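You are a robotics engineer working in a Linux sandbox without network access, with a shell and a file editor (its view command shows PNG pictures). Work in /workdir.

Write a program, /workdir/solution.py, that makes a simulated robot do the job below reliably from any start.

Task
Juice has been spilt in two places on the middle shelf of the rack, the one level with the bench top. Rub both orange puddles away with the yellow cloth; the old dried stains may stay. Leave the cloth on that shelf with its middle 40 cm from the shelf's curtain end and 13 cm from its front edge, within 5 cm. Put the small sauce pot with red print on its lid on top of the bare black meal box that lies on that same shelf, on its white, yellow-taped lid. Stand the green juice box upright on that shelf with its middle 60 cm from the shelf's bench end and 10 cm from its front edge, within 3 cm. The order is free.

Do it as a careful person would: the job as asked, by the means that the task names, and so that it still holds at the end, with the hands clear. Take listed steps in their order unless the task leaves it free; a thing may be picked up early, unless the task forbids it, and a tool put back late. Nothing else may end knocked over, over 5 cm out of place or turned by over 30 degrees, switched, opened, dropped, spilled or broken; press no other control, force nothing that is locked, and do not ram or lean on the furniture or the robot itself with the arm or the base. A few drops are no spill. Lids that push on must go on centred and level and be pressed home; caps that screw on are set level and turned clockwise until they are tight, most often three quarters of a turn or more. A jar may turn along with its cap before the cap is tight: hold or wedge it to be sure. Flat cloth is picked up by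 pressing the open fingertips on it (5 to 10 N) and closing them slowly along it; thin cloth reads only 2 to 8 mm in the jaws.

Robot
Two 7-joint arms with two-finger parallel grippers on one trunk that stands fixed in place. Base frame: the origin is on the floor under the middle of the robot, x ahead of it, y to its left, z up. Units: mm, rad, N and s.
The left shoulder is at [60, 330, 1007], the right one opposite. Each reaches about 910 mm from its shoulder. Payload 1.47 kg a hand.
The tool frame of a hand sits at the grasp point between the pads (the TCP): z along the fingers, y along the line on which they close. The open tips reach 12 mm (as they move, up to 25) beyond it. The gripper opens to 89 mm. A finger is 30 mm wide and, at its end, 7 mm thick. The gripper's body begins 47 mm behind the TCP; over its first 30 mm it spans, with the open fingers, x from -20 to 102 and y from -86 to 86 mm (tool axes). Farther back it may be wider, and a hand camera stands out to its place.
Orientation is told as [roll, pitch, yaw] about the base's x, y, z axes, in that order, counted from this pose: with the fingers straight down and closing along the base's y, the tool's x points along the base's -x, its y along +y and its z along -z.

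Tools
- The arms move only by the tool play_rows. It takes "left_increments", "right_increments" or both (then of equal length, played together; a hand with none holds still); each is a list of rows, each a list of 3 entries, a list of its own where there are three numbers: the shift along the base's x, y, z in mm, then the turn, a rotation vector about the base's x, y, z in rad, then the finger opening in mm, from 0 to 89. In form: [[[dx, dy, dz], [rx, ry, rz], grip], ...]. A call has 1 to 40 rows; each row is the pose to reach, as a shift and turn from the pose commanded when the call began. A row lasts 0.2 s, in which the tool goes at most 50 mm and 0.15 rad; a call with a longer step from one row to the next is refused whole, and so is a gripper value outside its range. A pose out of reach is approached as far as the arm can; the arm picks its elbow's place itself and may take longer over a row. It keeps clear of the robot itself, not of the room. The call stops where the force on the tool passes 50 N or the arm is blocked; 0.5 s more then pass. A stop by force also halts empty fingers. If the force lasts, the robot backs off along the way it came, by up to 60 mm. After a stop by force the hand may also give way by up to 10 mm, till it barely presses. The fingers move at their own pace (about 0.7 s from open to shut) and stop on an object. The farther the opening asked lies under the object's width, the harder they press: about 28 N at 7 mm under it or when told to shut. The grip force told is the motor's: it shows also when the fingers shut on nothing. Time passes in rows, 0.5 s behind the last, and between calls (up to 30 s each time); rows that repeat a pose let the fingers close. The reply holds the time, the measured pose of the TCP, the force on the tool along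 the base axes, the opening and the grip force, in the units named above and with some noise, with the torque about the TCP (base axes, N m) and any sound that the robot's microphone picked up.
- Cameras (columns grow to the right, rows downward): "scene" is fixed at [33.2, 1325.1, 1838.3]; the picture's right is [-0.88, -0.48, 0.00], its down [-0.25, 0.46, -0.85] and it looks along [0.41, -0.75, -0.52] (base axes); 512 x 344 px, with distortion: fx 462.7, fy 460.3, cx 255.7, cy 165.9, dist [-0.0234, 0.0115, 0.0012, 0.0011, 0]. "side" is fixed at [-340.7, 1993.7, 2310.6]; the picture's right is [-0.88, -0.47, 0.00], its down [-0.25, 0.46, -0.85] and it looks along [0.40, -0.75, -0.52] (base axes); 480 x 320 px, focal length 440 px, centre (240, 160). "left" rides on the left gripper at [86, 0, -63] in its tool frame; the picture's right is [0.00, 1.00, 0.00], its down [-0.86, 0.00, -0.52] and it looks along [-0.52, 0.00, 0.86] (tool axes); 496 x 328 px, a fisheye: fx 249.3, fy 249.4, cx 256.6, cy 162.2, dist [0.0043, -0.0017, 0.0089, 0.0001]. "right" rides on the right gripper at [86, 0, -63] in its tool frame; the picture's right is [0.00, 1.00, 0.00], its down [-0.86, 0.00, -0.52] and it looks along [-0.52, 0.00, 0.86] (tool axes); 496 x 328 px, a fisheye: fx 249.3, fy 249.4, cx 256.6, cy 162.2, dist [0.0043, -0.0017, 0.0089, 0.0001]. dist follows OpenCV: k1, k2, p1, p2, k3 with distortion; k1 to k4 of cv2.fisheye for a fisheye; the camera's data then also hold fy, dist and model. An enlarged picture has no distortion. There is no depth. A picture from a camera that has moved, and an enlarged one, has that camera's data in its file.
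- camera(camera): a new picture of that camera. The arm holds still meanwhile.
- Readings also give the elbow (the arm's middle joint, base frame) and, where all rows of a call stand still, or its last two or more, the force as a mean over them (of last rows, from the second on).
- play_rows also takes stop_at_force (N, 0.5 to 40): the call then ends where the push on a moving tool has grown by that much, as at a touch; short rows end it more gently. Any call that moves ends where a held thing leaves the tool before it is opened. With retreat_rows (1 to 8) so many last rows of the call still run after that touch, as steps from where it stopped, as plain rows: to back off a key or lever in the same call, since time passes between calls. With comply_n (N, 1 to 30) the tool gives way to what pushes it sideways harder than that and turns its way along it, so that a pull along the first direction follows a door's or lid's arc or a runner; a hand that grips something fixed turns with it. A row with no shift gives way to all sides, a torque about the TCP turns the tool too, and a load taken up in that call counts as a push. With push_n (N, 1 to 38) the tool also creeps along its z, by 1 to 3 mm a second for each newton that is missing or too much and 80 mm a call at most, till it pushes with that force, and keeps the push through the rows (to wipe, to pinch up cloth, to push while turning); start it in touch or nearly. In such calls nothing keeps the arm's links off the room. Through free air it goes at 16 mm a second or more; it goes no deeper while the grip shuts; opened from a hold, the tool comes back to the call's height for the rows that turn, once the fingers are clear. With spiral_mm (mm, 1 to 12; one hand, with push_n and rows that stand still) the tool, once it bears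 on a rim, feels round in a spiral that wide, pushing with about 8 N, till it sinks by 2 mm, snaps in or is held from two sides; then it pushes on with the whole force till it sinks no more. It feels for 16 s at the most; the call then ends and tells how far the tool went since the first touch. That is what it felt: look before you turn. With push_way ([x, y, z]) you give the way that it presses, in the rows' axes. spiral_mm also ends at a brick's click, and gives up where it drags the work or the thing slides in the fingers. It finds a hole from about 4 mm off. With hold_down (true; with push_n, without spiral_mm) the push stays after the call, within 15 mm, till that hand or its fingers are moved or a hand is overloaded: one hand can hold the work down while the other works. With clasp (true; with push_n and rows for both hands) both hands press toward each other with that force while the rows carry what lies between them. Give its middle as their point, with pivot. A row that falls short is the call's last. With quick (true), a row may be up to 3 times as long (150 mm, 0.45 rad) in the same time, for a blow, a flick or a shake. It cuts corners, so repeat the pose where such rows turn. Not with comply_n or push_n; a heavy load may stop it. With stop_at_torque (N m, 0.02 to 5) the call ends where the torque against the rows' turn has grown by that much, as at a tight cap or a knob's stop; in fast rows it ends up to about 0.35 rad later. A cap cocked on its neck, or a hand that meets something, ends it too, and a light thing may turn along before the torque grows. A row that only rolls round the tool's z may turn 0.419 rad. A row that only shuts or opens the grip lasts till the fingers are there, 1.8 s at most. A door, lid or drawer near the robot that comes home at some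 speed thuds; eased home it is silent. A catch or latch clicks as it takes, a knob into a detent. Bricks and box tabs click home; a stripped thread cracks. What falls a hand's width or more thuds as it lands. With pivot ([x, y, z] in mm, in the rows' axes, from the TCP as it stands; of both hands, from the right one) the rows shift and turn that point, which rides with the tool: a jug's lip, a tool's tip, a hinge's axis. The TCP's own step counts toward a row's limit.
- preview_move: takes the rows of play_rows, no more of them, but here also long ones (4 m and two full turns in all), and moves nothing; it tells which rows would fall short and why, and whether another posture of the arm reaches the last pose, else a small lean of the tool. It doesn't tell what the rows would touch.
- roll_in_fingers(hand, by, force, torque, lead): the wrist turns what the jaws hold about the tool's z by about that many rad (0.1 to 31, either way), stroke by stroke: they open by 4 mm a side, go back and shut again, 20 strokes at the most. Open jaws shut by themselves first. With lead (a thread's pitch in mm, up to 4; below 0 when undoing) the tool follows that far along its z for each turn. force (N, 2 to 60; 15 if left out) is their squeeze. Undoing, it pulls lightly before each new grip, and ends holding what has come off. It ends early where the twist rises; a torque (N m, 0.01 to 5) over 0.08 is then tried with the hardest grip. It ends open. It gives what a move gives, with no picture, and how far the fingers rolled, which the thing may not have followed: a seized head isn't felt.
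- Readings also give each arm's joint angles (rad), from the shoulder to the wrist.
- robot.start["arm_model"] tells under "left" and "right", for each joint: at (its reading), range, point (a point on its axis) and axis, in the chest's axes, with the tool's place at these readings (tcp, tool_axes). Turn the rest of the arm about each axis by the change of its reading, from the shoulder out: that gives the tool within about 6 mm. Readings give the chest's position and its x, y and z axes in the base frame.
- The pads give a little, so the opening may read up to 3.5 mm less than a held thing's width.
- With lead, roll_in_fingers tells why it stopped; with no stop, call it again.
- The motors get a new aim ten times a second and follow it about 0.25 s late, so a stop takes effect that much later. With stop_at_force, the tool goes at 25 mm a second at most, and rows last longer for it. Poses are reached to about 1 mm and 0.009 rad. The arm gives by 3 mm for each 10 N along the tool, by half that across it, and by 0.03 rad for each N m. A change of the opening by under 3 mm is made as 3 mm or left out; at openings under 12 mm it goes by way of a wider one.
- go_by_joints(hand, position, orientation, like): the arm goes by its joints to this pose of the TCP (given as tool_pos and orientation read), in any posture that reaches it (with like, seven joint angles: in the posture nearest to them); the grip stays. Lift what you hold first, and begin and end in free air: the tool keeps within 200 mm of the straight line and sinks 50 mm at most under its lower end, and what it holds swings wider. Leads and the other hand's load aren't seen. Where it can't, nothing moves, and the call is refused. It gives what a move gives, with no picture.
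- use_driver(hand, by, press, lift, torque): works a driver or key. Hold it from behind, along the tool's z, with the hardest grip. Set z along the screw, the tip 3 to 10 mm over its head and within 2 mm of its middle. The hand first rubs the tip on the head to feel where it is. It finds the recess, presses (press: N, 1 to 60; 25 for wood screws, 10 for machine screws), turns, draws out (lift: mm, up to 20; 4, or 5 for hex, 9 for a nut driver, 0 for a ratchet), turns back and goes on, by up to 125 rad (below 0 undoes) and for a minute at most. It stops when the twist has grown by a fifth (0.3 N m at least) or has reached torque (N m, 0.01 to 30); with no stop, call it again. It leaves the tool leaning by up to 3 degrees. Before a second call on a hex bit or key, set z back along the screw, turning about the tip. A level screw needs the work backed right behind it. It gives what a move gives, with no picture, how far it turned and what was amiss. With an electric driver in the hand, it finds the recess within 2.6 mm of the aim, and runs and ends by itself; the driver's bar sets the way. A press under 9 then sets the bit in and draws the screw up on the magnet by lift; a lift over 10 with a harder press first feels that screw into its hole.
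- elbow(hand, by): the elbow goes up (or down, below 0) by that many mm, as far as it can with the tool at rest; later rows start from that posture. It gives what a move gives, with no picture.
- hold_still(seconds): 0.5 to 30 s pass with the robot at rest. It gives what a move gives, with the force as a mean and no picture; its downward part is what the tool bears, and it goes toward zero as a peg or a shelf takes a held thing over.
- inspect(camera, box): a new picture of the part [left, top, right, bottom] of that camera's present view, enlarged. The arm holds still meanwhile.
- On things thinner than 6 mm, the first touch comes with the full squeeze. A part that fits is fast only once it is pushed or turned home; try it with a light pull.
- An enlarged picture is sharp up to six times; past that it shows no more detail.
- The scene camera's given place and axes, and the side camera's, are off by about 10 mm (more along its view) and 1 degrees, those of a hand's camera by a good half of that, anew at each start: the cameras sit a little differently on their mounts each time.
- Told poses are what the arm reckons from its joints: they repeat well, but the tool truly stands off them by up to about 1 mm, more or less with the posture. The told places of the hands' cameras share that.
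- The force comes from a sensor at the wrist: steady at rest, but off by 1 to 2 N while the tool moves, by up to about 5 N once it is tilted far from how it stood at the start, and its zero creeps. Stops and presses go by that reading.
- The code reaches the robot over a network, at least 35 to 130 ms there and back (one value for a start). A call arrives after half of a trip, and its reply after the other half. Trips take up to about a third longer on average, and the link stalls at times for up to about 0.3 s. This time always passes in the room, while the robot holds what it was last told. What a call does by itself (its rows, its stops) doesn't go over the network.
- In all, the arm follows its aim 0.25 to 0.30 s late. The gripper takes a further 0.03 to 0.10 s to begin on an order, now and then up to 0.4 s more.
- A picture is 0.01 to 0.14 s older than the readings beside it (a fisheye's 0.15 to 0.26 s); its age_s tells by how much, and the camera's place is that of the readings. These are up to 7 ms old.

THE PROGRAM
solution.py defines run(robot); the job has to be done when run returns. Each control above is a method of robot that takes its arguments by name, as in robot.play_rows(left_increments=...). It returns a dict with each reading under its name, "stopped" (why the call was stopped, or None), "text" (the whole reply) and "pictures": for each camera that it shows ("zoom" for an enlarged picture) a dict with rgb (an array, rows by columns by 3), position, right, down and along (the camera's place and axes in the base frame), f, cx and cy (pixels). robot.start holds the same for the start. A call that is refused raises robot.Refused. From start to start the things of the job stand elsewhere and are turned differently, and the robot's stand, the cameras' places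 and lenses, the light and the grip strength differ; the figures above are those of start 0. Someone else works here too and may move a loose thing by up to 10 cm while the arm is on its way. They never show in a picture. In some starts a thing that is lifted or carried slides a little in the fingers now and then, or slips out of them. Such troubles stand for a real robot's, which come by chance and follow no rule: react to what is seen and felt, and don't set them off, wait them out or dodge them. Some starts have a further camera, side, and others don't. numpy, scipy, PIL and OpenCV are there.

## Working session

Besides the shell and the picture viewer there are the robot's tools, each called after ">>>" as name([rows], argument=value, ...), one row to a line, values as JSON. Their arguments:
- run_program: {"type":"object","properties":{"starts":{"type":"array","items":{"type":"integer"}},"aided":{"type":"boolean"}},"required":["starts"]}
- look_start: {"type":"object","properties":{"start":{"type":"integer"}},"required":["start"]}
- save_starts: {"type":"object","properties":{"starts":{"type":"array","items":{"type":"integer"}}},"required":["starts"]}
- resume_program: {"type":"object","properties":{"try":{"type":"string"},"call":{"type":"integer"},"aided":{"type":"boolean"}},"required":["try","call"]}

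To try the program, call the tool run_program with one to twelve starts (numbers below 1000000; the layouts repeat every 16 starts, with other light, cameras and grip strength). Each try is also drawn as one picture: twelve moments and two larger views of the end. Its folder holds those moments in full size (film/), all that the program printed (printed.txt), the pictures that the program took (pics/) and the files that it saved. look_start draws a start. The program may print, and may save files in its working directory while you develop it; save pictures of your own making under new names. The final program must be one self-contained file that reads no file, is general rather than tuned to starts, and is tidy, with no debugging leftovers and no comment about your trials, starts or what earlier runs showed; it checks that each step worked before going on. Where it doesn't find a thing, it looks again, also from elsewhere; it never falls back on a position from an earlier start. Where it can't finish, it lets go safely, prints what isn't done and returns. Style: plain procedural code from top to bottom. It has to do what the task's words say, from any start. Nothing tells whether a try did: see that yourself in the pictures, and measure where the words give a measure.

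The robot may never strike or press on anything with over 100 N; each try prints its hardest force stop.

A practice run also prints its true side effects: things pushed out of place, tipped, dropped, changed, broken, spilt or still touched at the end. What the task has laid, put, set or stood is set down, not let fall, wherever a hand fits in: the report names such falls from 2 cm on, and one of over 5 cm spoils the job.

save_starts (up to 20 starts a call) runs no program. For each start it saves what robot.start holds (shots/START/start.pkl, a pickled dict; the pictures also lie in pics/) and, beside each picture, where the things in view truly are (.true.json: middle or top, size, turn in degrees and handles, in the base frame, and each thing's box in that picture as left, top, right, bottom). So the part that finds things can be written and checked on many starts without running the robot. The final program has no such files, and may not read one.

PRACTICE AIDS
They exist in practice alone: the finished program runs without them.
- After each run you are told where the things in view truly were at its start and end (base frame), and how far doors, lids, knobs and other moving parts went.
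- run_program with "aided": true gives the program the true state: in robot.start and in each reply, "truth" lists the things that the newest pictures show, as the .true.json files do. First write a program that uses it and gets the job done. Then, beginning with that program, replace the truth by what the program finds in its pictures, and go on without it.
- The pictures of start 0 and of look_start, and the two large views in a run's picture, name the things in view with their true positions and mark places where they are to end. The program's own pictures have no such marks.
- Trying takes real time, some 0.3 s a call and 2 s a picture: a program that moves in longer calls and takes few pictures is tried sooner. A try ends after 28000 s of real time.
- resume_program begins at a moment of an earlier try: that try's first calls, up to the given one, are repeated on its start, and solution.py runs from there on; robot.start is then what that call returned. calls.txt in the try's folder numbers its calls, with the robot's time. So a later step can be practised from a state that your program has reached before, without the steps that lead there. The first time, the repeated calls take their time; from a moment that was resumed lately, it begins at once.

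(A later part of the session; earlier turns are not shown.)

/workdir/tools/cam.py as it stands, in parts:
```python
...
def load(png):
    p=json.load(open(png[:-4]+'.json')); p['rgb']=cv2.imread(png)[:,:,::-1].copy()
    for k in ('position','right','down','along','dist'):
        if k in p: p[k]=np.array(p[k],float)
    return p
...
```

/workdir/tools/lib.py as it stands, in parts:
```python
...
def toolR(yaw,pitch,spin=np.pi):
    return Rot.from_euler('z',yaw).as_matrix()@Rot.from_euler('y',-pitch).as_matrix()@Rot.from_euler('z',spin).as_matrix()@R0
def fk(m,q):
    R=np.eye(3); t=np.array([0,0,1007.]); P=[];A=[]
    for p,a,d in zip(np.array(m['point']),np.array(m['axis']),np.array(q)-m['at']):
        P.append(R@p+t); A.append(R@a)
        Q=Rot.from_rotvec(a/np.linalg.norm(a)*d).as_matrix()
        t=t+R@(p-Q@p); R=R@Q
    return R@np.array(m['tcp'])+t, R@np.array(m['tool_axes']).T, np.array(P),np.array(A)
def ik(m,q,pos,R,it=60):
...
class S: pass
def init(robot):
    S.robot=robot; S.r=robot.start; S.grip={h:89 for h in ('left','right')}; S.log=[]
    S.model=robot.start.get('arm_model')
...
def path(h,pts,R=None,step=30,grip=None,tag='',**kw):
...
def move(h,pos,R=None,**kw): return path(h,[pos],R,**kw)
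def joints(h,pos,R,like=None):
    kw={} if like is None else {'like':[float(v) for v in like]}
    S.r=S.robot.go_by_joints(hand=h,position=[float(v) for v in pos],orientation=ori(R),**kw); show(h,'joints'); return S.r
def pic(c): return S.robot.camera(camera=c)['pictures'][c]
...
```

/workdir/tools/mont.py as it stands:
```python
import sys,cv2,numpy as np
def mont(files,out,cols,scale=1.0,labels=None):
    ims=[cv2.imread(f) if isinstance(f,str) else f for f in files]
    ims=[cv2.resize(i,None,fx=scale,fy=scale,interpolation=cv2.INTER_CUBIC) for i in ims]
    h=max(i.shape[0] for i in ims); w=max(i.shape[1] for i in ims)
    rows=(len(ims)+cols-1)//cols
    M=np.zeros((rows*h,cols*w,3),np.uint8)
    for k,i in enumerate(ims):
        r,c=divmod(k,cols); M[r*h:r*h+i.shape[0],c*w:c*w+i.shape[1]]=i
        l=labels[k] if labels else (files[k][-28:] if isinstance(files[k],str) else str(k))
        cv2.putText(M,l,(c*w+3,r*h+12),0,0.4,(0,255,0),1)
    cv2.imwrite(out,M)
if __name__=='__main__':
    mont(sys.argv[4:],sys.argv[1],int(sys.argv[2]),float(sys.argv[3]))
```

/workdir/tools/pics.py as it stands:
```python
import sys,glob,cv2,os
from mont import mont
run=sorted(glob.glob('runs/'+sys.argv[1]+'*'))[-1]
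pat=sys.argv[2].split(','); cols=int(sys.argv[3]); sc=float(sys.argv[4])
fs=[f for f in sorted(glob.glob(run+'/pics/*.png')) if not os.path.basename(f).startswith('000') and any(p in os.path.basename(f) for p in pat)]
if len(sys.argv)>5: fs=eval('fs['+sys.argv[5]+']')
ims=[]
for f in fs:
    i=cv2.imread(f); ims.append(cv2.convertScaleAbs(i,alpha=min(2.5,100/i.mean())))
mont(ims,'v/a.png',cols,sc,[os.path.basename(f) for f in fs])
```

View /workdir/v/a.png

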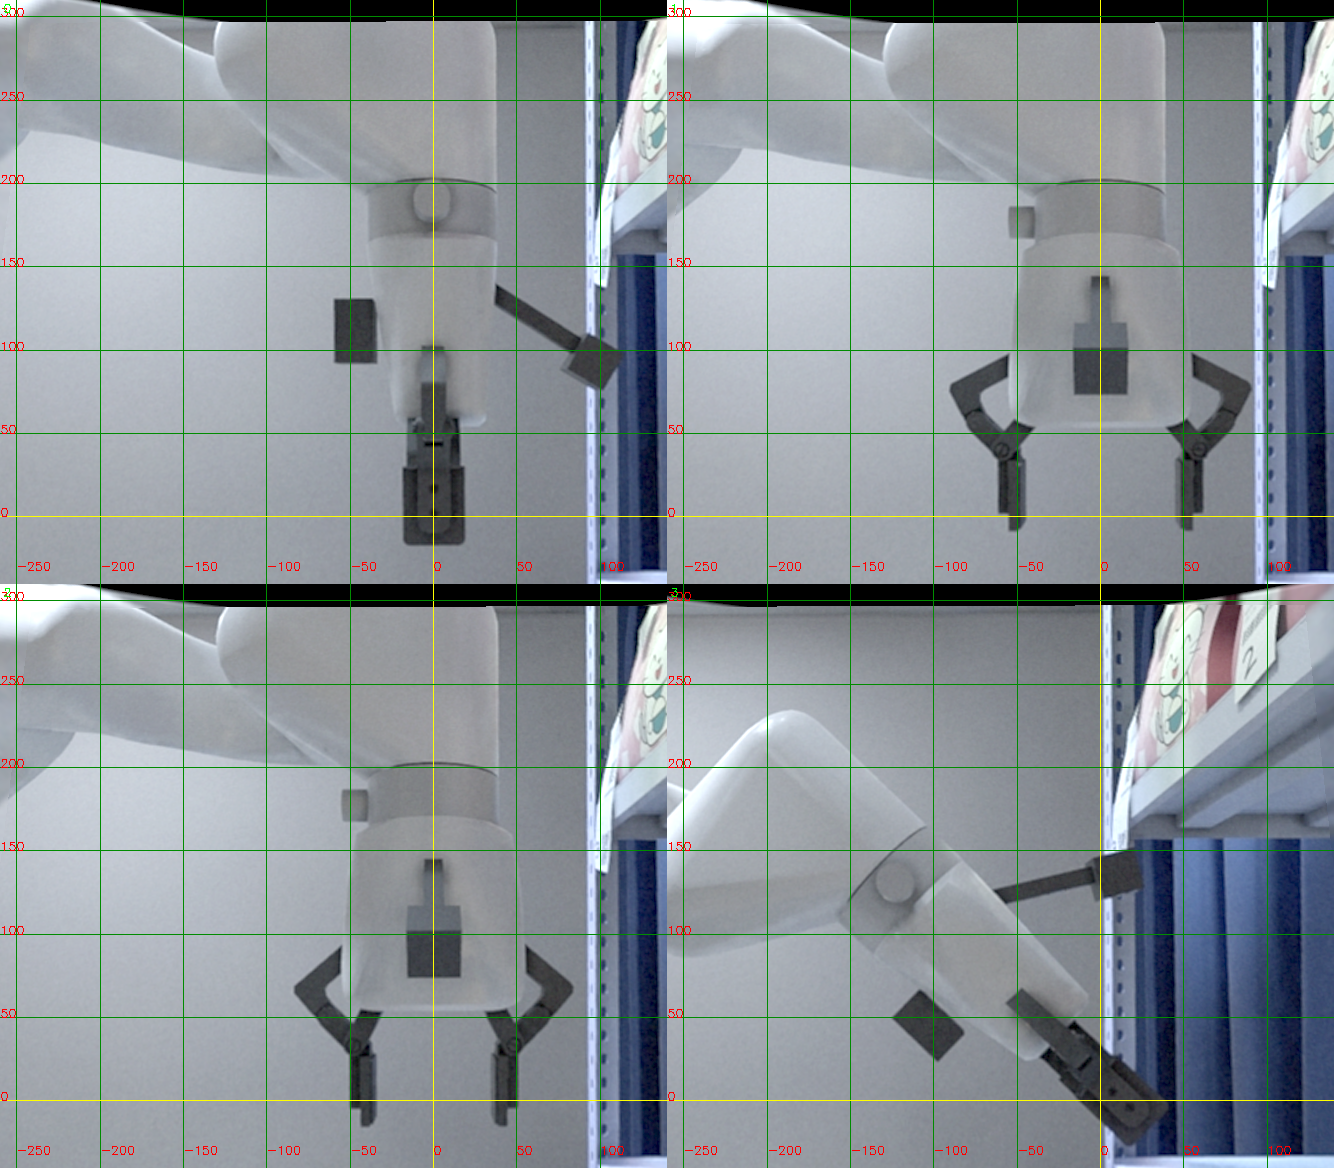

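```bash
cd /workdir; cat > tools/iktest.py <<'E'
import sys; sys.path.insert(0,'tools')
from lib import *
m=pickle.load(open('shots/9/start.pkl','rb'))['arm_model']
def follow(mm,q,qe,n=20):
    p0,Ra=fk(mm,q)[:2]; p1,Rb=fk(mm,qe)[:2]; rv=Rot.from_matrix(Rb@Ra.T).as_rotvec()
    for i in range(1,n+1):
        q,e=ik(mm,q,p0+(p1-p0)*i/n,Rot.from_rotvec(rv*i/n).as_matrix()@Ra)
    print(q,fk(mm,q)[2][3],'\n',np.array(qe),fk(mm,qe)[2][3],'\n')
follow(m['right'],[0.65,-0.53,-0.04,2.33,0.13,0.74,-0.26],[1.86,-1.84,-1.44,2.69,0.35,0.17,-1.87])
follow(m['left'],[0.04,-0.46,0.04,2.16,0.02,1.45,0.07],[0.34,-0.47,-0.19,2.15,-0.09,1.46,-1.39])
follow(m['left'],[-0.28,-0.48,0.28,2.16,0.13,1.46,1.53],[0.12,-0.68,-0.04,2.67,-0.22,0.36,0.24])
follow(m['left'],[-0.08,-0.6,-0.21,2.4,0.,0.89,-0.28],[0.,0.24,-0.23,1.86,0.25,0.62,-0.38])
follow(m['left'],[-0.02,0.27,-0.21,1.91,0.29,0.53,-0.42],[0.26,0.18,-0.21,2.04,0.02,0.47,0.05])
E
python3 tools/iktest.py
```

```text
[ 1.86 -1.84 -1.44  2.69  0.36  0.17 -1.88] [ 191.06 -587.8   936.36] 
 [ 1.86 -1.84 -1.44  2.69  0.35  0.17 -1.87] [ 191.05 -587.62  935.69] 

[ 0.34 -0.47 -0.19  2.15 -0.09  1.46 -1.39] [ -18.42  368.48 1291.6 ] 
 [ 0.34 -0.47 -0.19  2.15 -0.09  1.46 -1.39] [ -18.46  368.3  1291.61] 

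[ 0.12 -0.68 -0.04  2.67 -0.22  0.36  0.24] [ -82.2   349.08 1267.86] 
 [ 0.12 -0.68 -0.04  2.67 -0.22  0.36  0.24] [ -82.17  349.28 1267.85] 

[ 0.    0.24 -0.23  1.86  0.25  0.62 -0.38] [ 179.35  341.82 1279.48] 
 [ 0.    0.24 -0.23  1.86  0.25  0.62 -0.38] [ 179.31  341.99 1279.49] 

[ 0.26  0.18 -0.21  2.04  0.02  0.47  0.05] [ 162.35  314.29 1286.12] 
 [ 0.26  0.18 -0.21  2.04  0.02  0.47  0.05] [ 162.34  314.13 1286.11] 
```

```bash
cd /workdir; cat > solution.py <<'E'
import sys; sys.path.insert(0,'/workdir/tools')
from lib import *
import lib
lib.show=lambda *a,**k: None
def run(robot):
    init(robot)
    m=S.model; out=[]
    T={t['name']:t for t in (robot.start['truth'] if isinstance(robot.start['truth'],list) else robot.start['truth']['things'])}
    c=T['middle rack shelf']['top']; O=np.array([c[0]-210,c[1]-600,909.])
    def snap(h,tag): out.append((tag,h,S.r,pic(h)))
    for h in ('left','right'): out.append(('start',h,{k:v for k,v in robot.start.items() if k!='pictures'},robot.start['pictures'][h]))
    for h,v in (('left',850),('right',250)):
        P=O+[-30,v,220]; sh=np.array([60,330 if h=='left' else -330])
        yaw=0.5*np.arctan2(P[1]-sh[1],P[0]-sh[0]); R=toolR(yaw,0.9)
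        q=ik(m[h],[0,-0.3,0,2.2,0,0.8,0],P,R)[0]
        joints(h,P,R,q); snap(h,'look')
    move('left',O+[-20,680,190],toolR(-0.2,0.85)); snap('left','look2')
    move('left',O+[60,790,130],toolR(0.,0.6)); snap('left','cloth')
    move('left',O+[-30,850,220],toolR(0.,0.9))
    move('right',O+[20,400,200],toolR(0.1,0.85)); snap('right','look2')
    move('right',O+[60,200,180],toolR(0.15,0.7)); snap('right','look3')
    move('right',O+[100,455,140],toolR(0.1,0.95)); snap('right','juice')
    pickle.dump((m,O,T,out),open('log.pkl','wb'))
E
```

```text
(no output)
```

>>> run_program(starts=[16,17,18,19], aided=true)

```text
start 16: the program ran to its end; ended at 21 s after 15 calls; force stops 0; side effects: none; picture: runs/006_start16/film.png
truly, at the start (base frame, mm): cleaning cloth middle [670.0, 450.0, 921.0], its own corners [[591.0, 517.0, 912.0], [588.0, 503.0, 918.0], [580.0, 504.0, 923.0], [600.0, 518.0, 930.0]], 29% lying open; middle rack shelf top [759.0, 250.0, 909.0], turned -90.0 degrees; chilli sauce pot middle [683.0, -247.0, 925.0], turned 129.0 degrees; taped box of rice middle [630.0, -10.0, 934.0], turned -90.0 degrees; juice box middle [750.0, 110.0, 968.0], turned -90.0 degrees; order slip middle [579.0, 429.0, 1456.0], its own corners [[550.0, 436.0, 1334.0], [550.0, 374.0, 1339.0], [626.0, 414.0, 1577.0], [625.0, 473.0, 1572.0]], 37% lying open; bag of order two middle [635.0, 352.0, 1474.0]; order slip middle [599.0, 144.0, 1479.0], its own corners [[554.0, 189.0, 1351.0], [546.0, 127.0, 1358.0], [641.0, 106.0, 1605.0], [648.0, 162.0, 1593.0]], 44% lying open; bag of order one middle [645.0, 43.0, 1481.0]; bag of order three middle [624.0, 659.0, 1476.0]
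truly, at the end (base frame, mm): cleaning cloth middle [670.0, 450.0, 921.0], its own corners [[591.0, 517.0, 912.0], [588.0, 503.0, 918.0], [580.0, 504.0, 923.0], [600.0, 518.0, 930.0]], 29% lying open; middle rack shelf top [759.0, 250.0, 909.0], turned -90.0 degrees; chilli sauce pot middle [683.0, -247.0, 925.0], turned 129.0 degrees; taped box of rice middle [630.0, -10.0, 934.0], turned -90.0 degrees; juice box middle [750.0, 110.0, 968.0], turned -90.0 degrees; lid middle [750.0, 110.0, 1025.0], turned -90.0 degrees; order slip middle [579.0, 429.0, 1456.0], its own corners [[550.0, 436.0, 1334.0], [550.0, 374.0, 1339.0], [626.0, 414.0, 1577.0], [625.0, 473.0, 1572.0]], 37% lying open; bag of order seven middle [842.0, -210.0, 1052.0]; bag of order three middle [624.0, 659.0, 1476.0]; bag of order two middle [635.0, 352.0, 1474.0]; order slip middle [570.0, 762.0, 1421.0], its own corners [[547.0, 800.0, 1272.0], [546.0, 740.0, 1259.0], [616.0, 731.0, 1578.0], [617.0, 796.0, 1577.0]], 27% lying open; bag of order one middle [645.0, 43.0, 1481.0]; order slip middle [599.0, 144.0, 1479.0], its own corners [[554.0, 189.0, 1351.0], [546.0, 127.0, 1358.0], [641.0, 106.0, 1605.0], [648.0, 162.0, 1593.0]], 44% lying open

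start 17: the program ran to its end; ended at 19 s after 15 calls; force stops 0; side effects: none; picture: runs/006_start17/film.png
truly, at the start (base frame, mm): cleaning cloth middle [670.0, 349.0, 921.0], its own corners [[591.0, 417.0, 912.0], [588.0, 403.0, 918.0], [580.0, 404.0, 923.0], [600.0, 417.0, 930.0]], 29% lying open; middle rack shelf top [759.0, 150.0, 909.0], turned -90.0 degrees; chilli sauce pot middle [845.0, -121.0, 925.0], turned 62.0 degrees; taped box of rice middle [670.0, -268.0, 934.0], turned -34.0 degrees; juice box middle [750.0, 10.0, 968.0], turned -90.0 degrees; order slip middle [599.0, 44.0, 1479.0], its own corners [[554.0, 89.0, 1351.0], [546.0, 27.0, 1358.0], [641.0, 6.0, 1605.0], [648.0, 62.0, 1593.0]], 44% lying open; order slip middle [579.0, 328.0, 1456.0], its own corners [[550.0, 336.0, 1334.0], [550.0, 274.0, 1339.0], [626.0, 314.0, 1577.0], [625.0, 373.0, 1572.0]], 37% lying open; bag of order one middle [645.0, -58.0, 1481.0]; bag of order two middle [635.0, 252.0, 1474.0]
truly, at the end (base frame, mm): cleaning cloth middle [670.0, 349.0, 921.0], its own corners [[591.0, 417.0, 912.0], [588.0, 403.0, 918.0], [580.0, 404.0, 923.0], [600.0, 417.0, 930.0]], 29% lying open; middle rack shelf top [759.0, 150.0, 909.0], turned -90.0 degrees; chilli sauce pot middle [845.0, -121.0, 925.0], turned 62.0 degrees; taped box of rice middle [670.0, -268.0, 934.0], turned -34.0 degrees; juice box middle [750.0, 10.0, 968.0], turned -90.0 degrees; lid middle [750.0, 10.0, 1025.0], turned -90.0 degrees; order slip middle [579.0, 328.0, 1456.0], its own corners [[550.0, 336.0, 1334.0], [550.0, 274.0, 1339.0], [626.0, 314.0, 1577.0], [625.0, 373.0, 1572.0]], 37% lying open; bag of order seven middle [842.0, -310.0, 1052.0];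 bag of order three middle [624.0, 559.0, 1476.0]; bag of order two middle [635.0, 252.0, 1474.0]; order slip middle [570.0, 662.0, 1421.0], its own corners [[547.0, 699.0, 1272.0], [547.0, 640.0, 1259.0], [616.0, 630.0, 1578.0], [617.0, 696.0, 1577.0]], 27% lying open; order label middle [813.0, -352.0, 1106.0], its own corners [[790.0, -314.0, 1069.0], [807.0, -390.0, 1069.0], [831.0, -390.0, 1144.0], [828.0, -312.0, 1144.0]], 59% lying open; bag of order one middle [645.0, -58.0, 1481.0]; order slip middle [599.0, 44.0, 1479.0], its own corners [[554.0, 89.0, 1351.0], [546.0, 27.0, 1358.0], [641.0, 6.0, 1605.0], [648.0, 62.0, 1593.0]], 44% lying open

start 18: the program ran to its end; ended at 19 s after 15 calls; force stops 0; side effects: none; picture: runs/006_start18/film.png
truly, at the start (base frame, mm): cleaning cloth middle [620.0, 399.0, 921.0], its own corners [[541.0, 467.0, 912.0], [538.0, 453.0, 918.0], [531.0, 454.0, 923.0], [550.0, 467.0, 930.0]], 29% lying open; middle rack shelf top [709.0, 200.0, 909.0], turned -90.0 degrees; chilli sauce pot middle [652.0, -298.0, 925.0], turned -146.0 degrees; taped box of rice middle [614.0, -155.0, 934.0], turned -177.0 degrees; juice box middle [700.0, 60.0, 968.0], turned -90.0 degrees; lid middle [700.0, 60.0, 1025.0], turned -90.0 degrees; bag of order one middle [595.0, -8.0, 1481.0]; order slip middle [529.0, 378.0, 1456.0], its own corners [[500.0, 386.0, 1334.0], [500.0, 324.0, 1339.0], [576.0, 364.0, 1577.0], [575.0, 423.0, 1572.0]], 37% lying open; order slip middle [549.0, 94.0, 1479.0], its own corners [[504.0, 139.0, 1351.0], [496.0, 77.0, 1358.0], [591.0, 56.0, 1605.0], [598.0, 112.0, 1593.0]], 44% lying open; bag of order two middle [585.0, 302.0, 1474.0]; order label middle [763.0, -302.0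, 1106.0], its own corners [[740.0, -264.0, 1069.0], [757.0, -340.0, 1069.0], [781.0, -340.0, 1144.0], [778.0, -262.0, 1144.0]], 59% lying open
truly, at the end (base frame, mm): cleaning cloth middle [620.0, 399.0, 921.0], its own corners [[541.0, 467.0, 912.0], [538.0, 453.0, 918.0], [531.0, 454.0, 923.0], [550.0, 467.0, 930.0]], 29% lying open; middle rack shelf top [709.0, 200.0, 909.0], turned -90.0 degrees; chilli sauce pot middle [652.0, -298.0, 925.0], turned -146.0 degrees; taped box of rice middle [614.0, -155.0, 934.0], turned -177.0 degrees; juice box middle [700.0, 60.0, 968.0], turned -90.0 degrees; lid middle [700.0, 60.0, 1025.0], turned -90.0 degrees; order slip middle [529.0, 378.0, 1456.0], its own corners [[500.0, 386.0, 1334.0], [500.0, 324.0, 1339.0], [576.0, 364.0, 1577.0], [575.0, 423.0, 1572.0]], 37% lying open; bag of order seven middle [792.0, -260.0, 1052.0]; bag of order three middle [574.0, 609.0, 1476.0]; bag of order two middle [585.0, 302.0, 1474.0]; order label middle [763.0, -302.0, 1106.0], its own corners [[740.0, -264.0, 1069.0], [757.0, -340.0, 1069.0], [781.0, -340.0, 1144.0], [778.0, -262.0, 1144.0]], 59% lying open; order slip middle [520.0, 712.0, 1421.0], its own corners [[497.0, 749.0, 1272.0], [497.0, 690.0, 1259.0], [566.0, 680.0, 1578.0], [567.0, 746.0, 1577.0]], 27% lying open; bag of order one middle [595.0, -8.0, 1481.0]; order slip middle [549.0, 94.0, 1479.0], its own corners [[504.0, 139.0, 1351.0], [496.0, 77.0, 1358.0], [591.0, 56.0, 1605.0], [598.0, 112.0, 1593.0]], 44% lying open

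start 19: the program ran to its end; ended at 20 s after 15 calls; force stops 0; side effects: none; picture: runs/006_start19/film.png
truly, at the start (base frame, mm): cleaning cloth middle [620.0, 400.0, 921.0], its own corners [[541.0, 467.0, 912.0], [538.0, 453.0, 918.0], [530.0, 454.0, 923.0], [550.0, 468.0, 930.0]], 29% lying open; middle rack shelf top [709.0, 200.0, 909.0], turned -90.0 degrees; chilli sauce pot middle [787.0, -34.0, 925.0], turned 146.0 degrees; taped box of rice middle [572.0, -177.0, 934.0], turned 49.0 degrees; juice box middle [700.0, 60.0, 968.0], turned -90.0 degrees; order slip middle [529.0, 379.0, 1456.0], its own corners [[500.0, 386.0, 1334.0], [500.0, 324.0, 1339.0], [576.0, 364.0, 1577.0], [575.0, 423.0, 1572.0]], 37% lying open; order slip middle [549.0, 94.0, 1479.0], its own corners [[504.0, 139.0, 1351.0], [496.0, 77.0, 1358.0], [591.0, 56.0, 1605.0], [598.0, 112.0, 1593.0]], 44% lying open; bag of order one middle [595.0, -7.0, 1481.0]; bag of order two middle [585.0, 302.0, 1474.0]; bag of order three middle [574.0, 609.0, 1476.0]; order slip middle [520.0, 712.0, 1421.0], its own corners [[497.0, 750.0, 1272.0], [496.0, 690.0, 1259.0], [566.0, 681.0, 1578.0], [567.0, 746.0, 1577.0]], 27% lying open; lid middle [700.0, 60.0, 1025.0], turned -90.0 degrees
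truly, at the end (base frame, mm): cleaning cloth middle [620.0, 400.0, 921.0], its own corners [[541.0, 467.0, 912.0], [538.0, 453.0, 918.0], [530.0, 454.0, 923.0], [550.0, 468.0, 930.0]], 29% lying open; middle rack shelf top [709.0, 200.0, 909.0], turned -90.0 degrees; chilli sauce pot middle [787.0, -34.0, 925.0], turned 146.0 degrees; taped box of rice middle [572.0, -177.0, 934.0], turned 49.0 degrees; juice box middle [700.0, 60.0, 968.0], turned -90.0 degrees; lid middle [700.0, 60.0, 1025.0], turned -90.0 degrees; order slip middle [529.0, 379.0, 1456.0], its own corners [[500.0, 386.0, 1334.0], [500.0, 324.0, 1339.0], [576.0, 364.0, 1577.0], [575.0, 423.0, 1572.0]], 37% lying open; bag of order seven middle [792.0, -260.0, 1052.0]; bag of order three middle [574.0, 609.0, 1476.0]; bag of order two middle [585.0, 302.0, 1474.0]; order slip middle [520.0, 712.0, 1421.0], its own corners [[497.0, 750.0, 1272.0], [496.0, 690.0, 1259.0], [566.0, 681.0, 1578.0], [567.0, 746.0, 1577.0]], 27% lying open; order label middle [763.0, -301.0, 1106.0], its own corners [[741.0, -264.0, 1069.0], [757.0, -340.0, 1069.0], [781.0, -340.0, 1144.0], [778.0, -262.0, 1144.0]], 59% lying open; bag of order one middle [595.0, -7.0, 1481.0]; order slip middle [549.0, 94.0, 1479.0], its own corners [[504.0, 139.0, 1351.0], [496.0, 77.0, 1358.0], [591.0, 56.0, 1605.0], [598.0, 112.0, 1593.0]], 44% lying open
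```

```bash
cd /workdir; cp solution.py tools/collect.py
```

```text
(no output)
```

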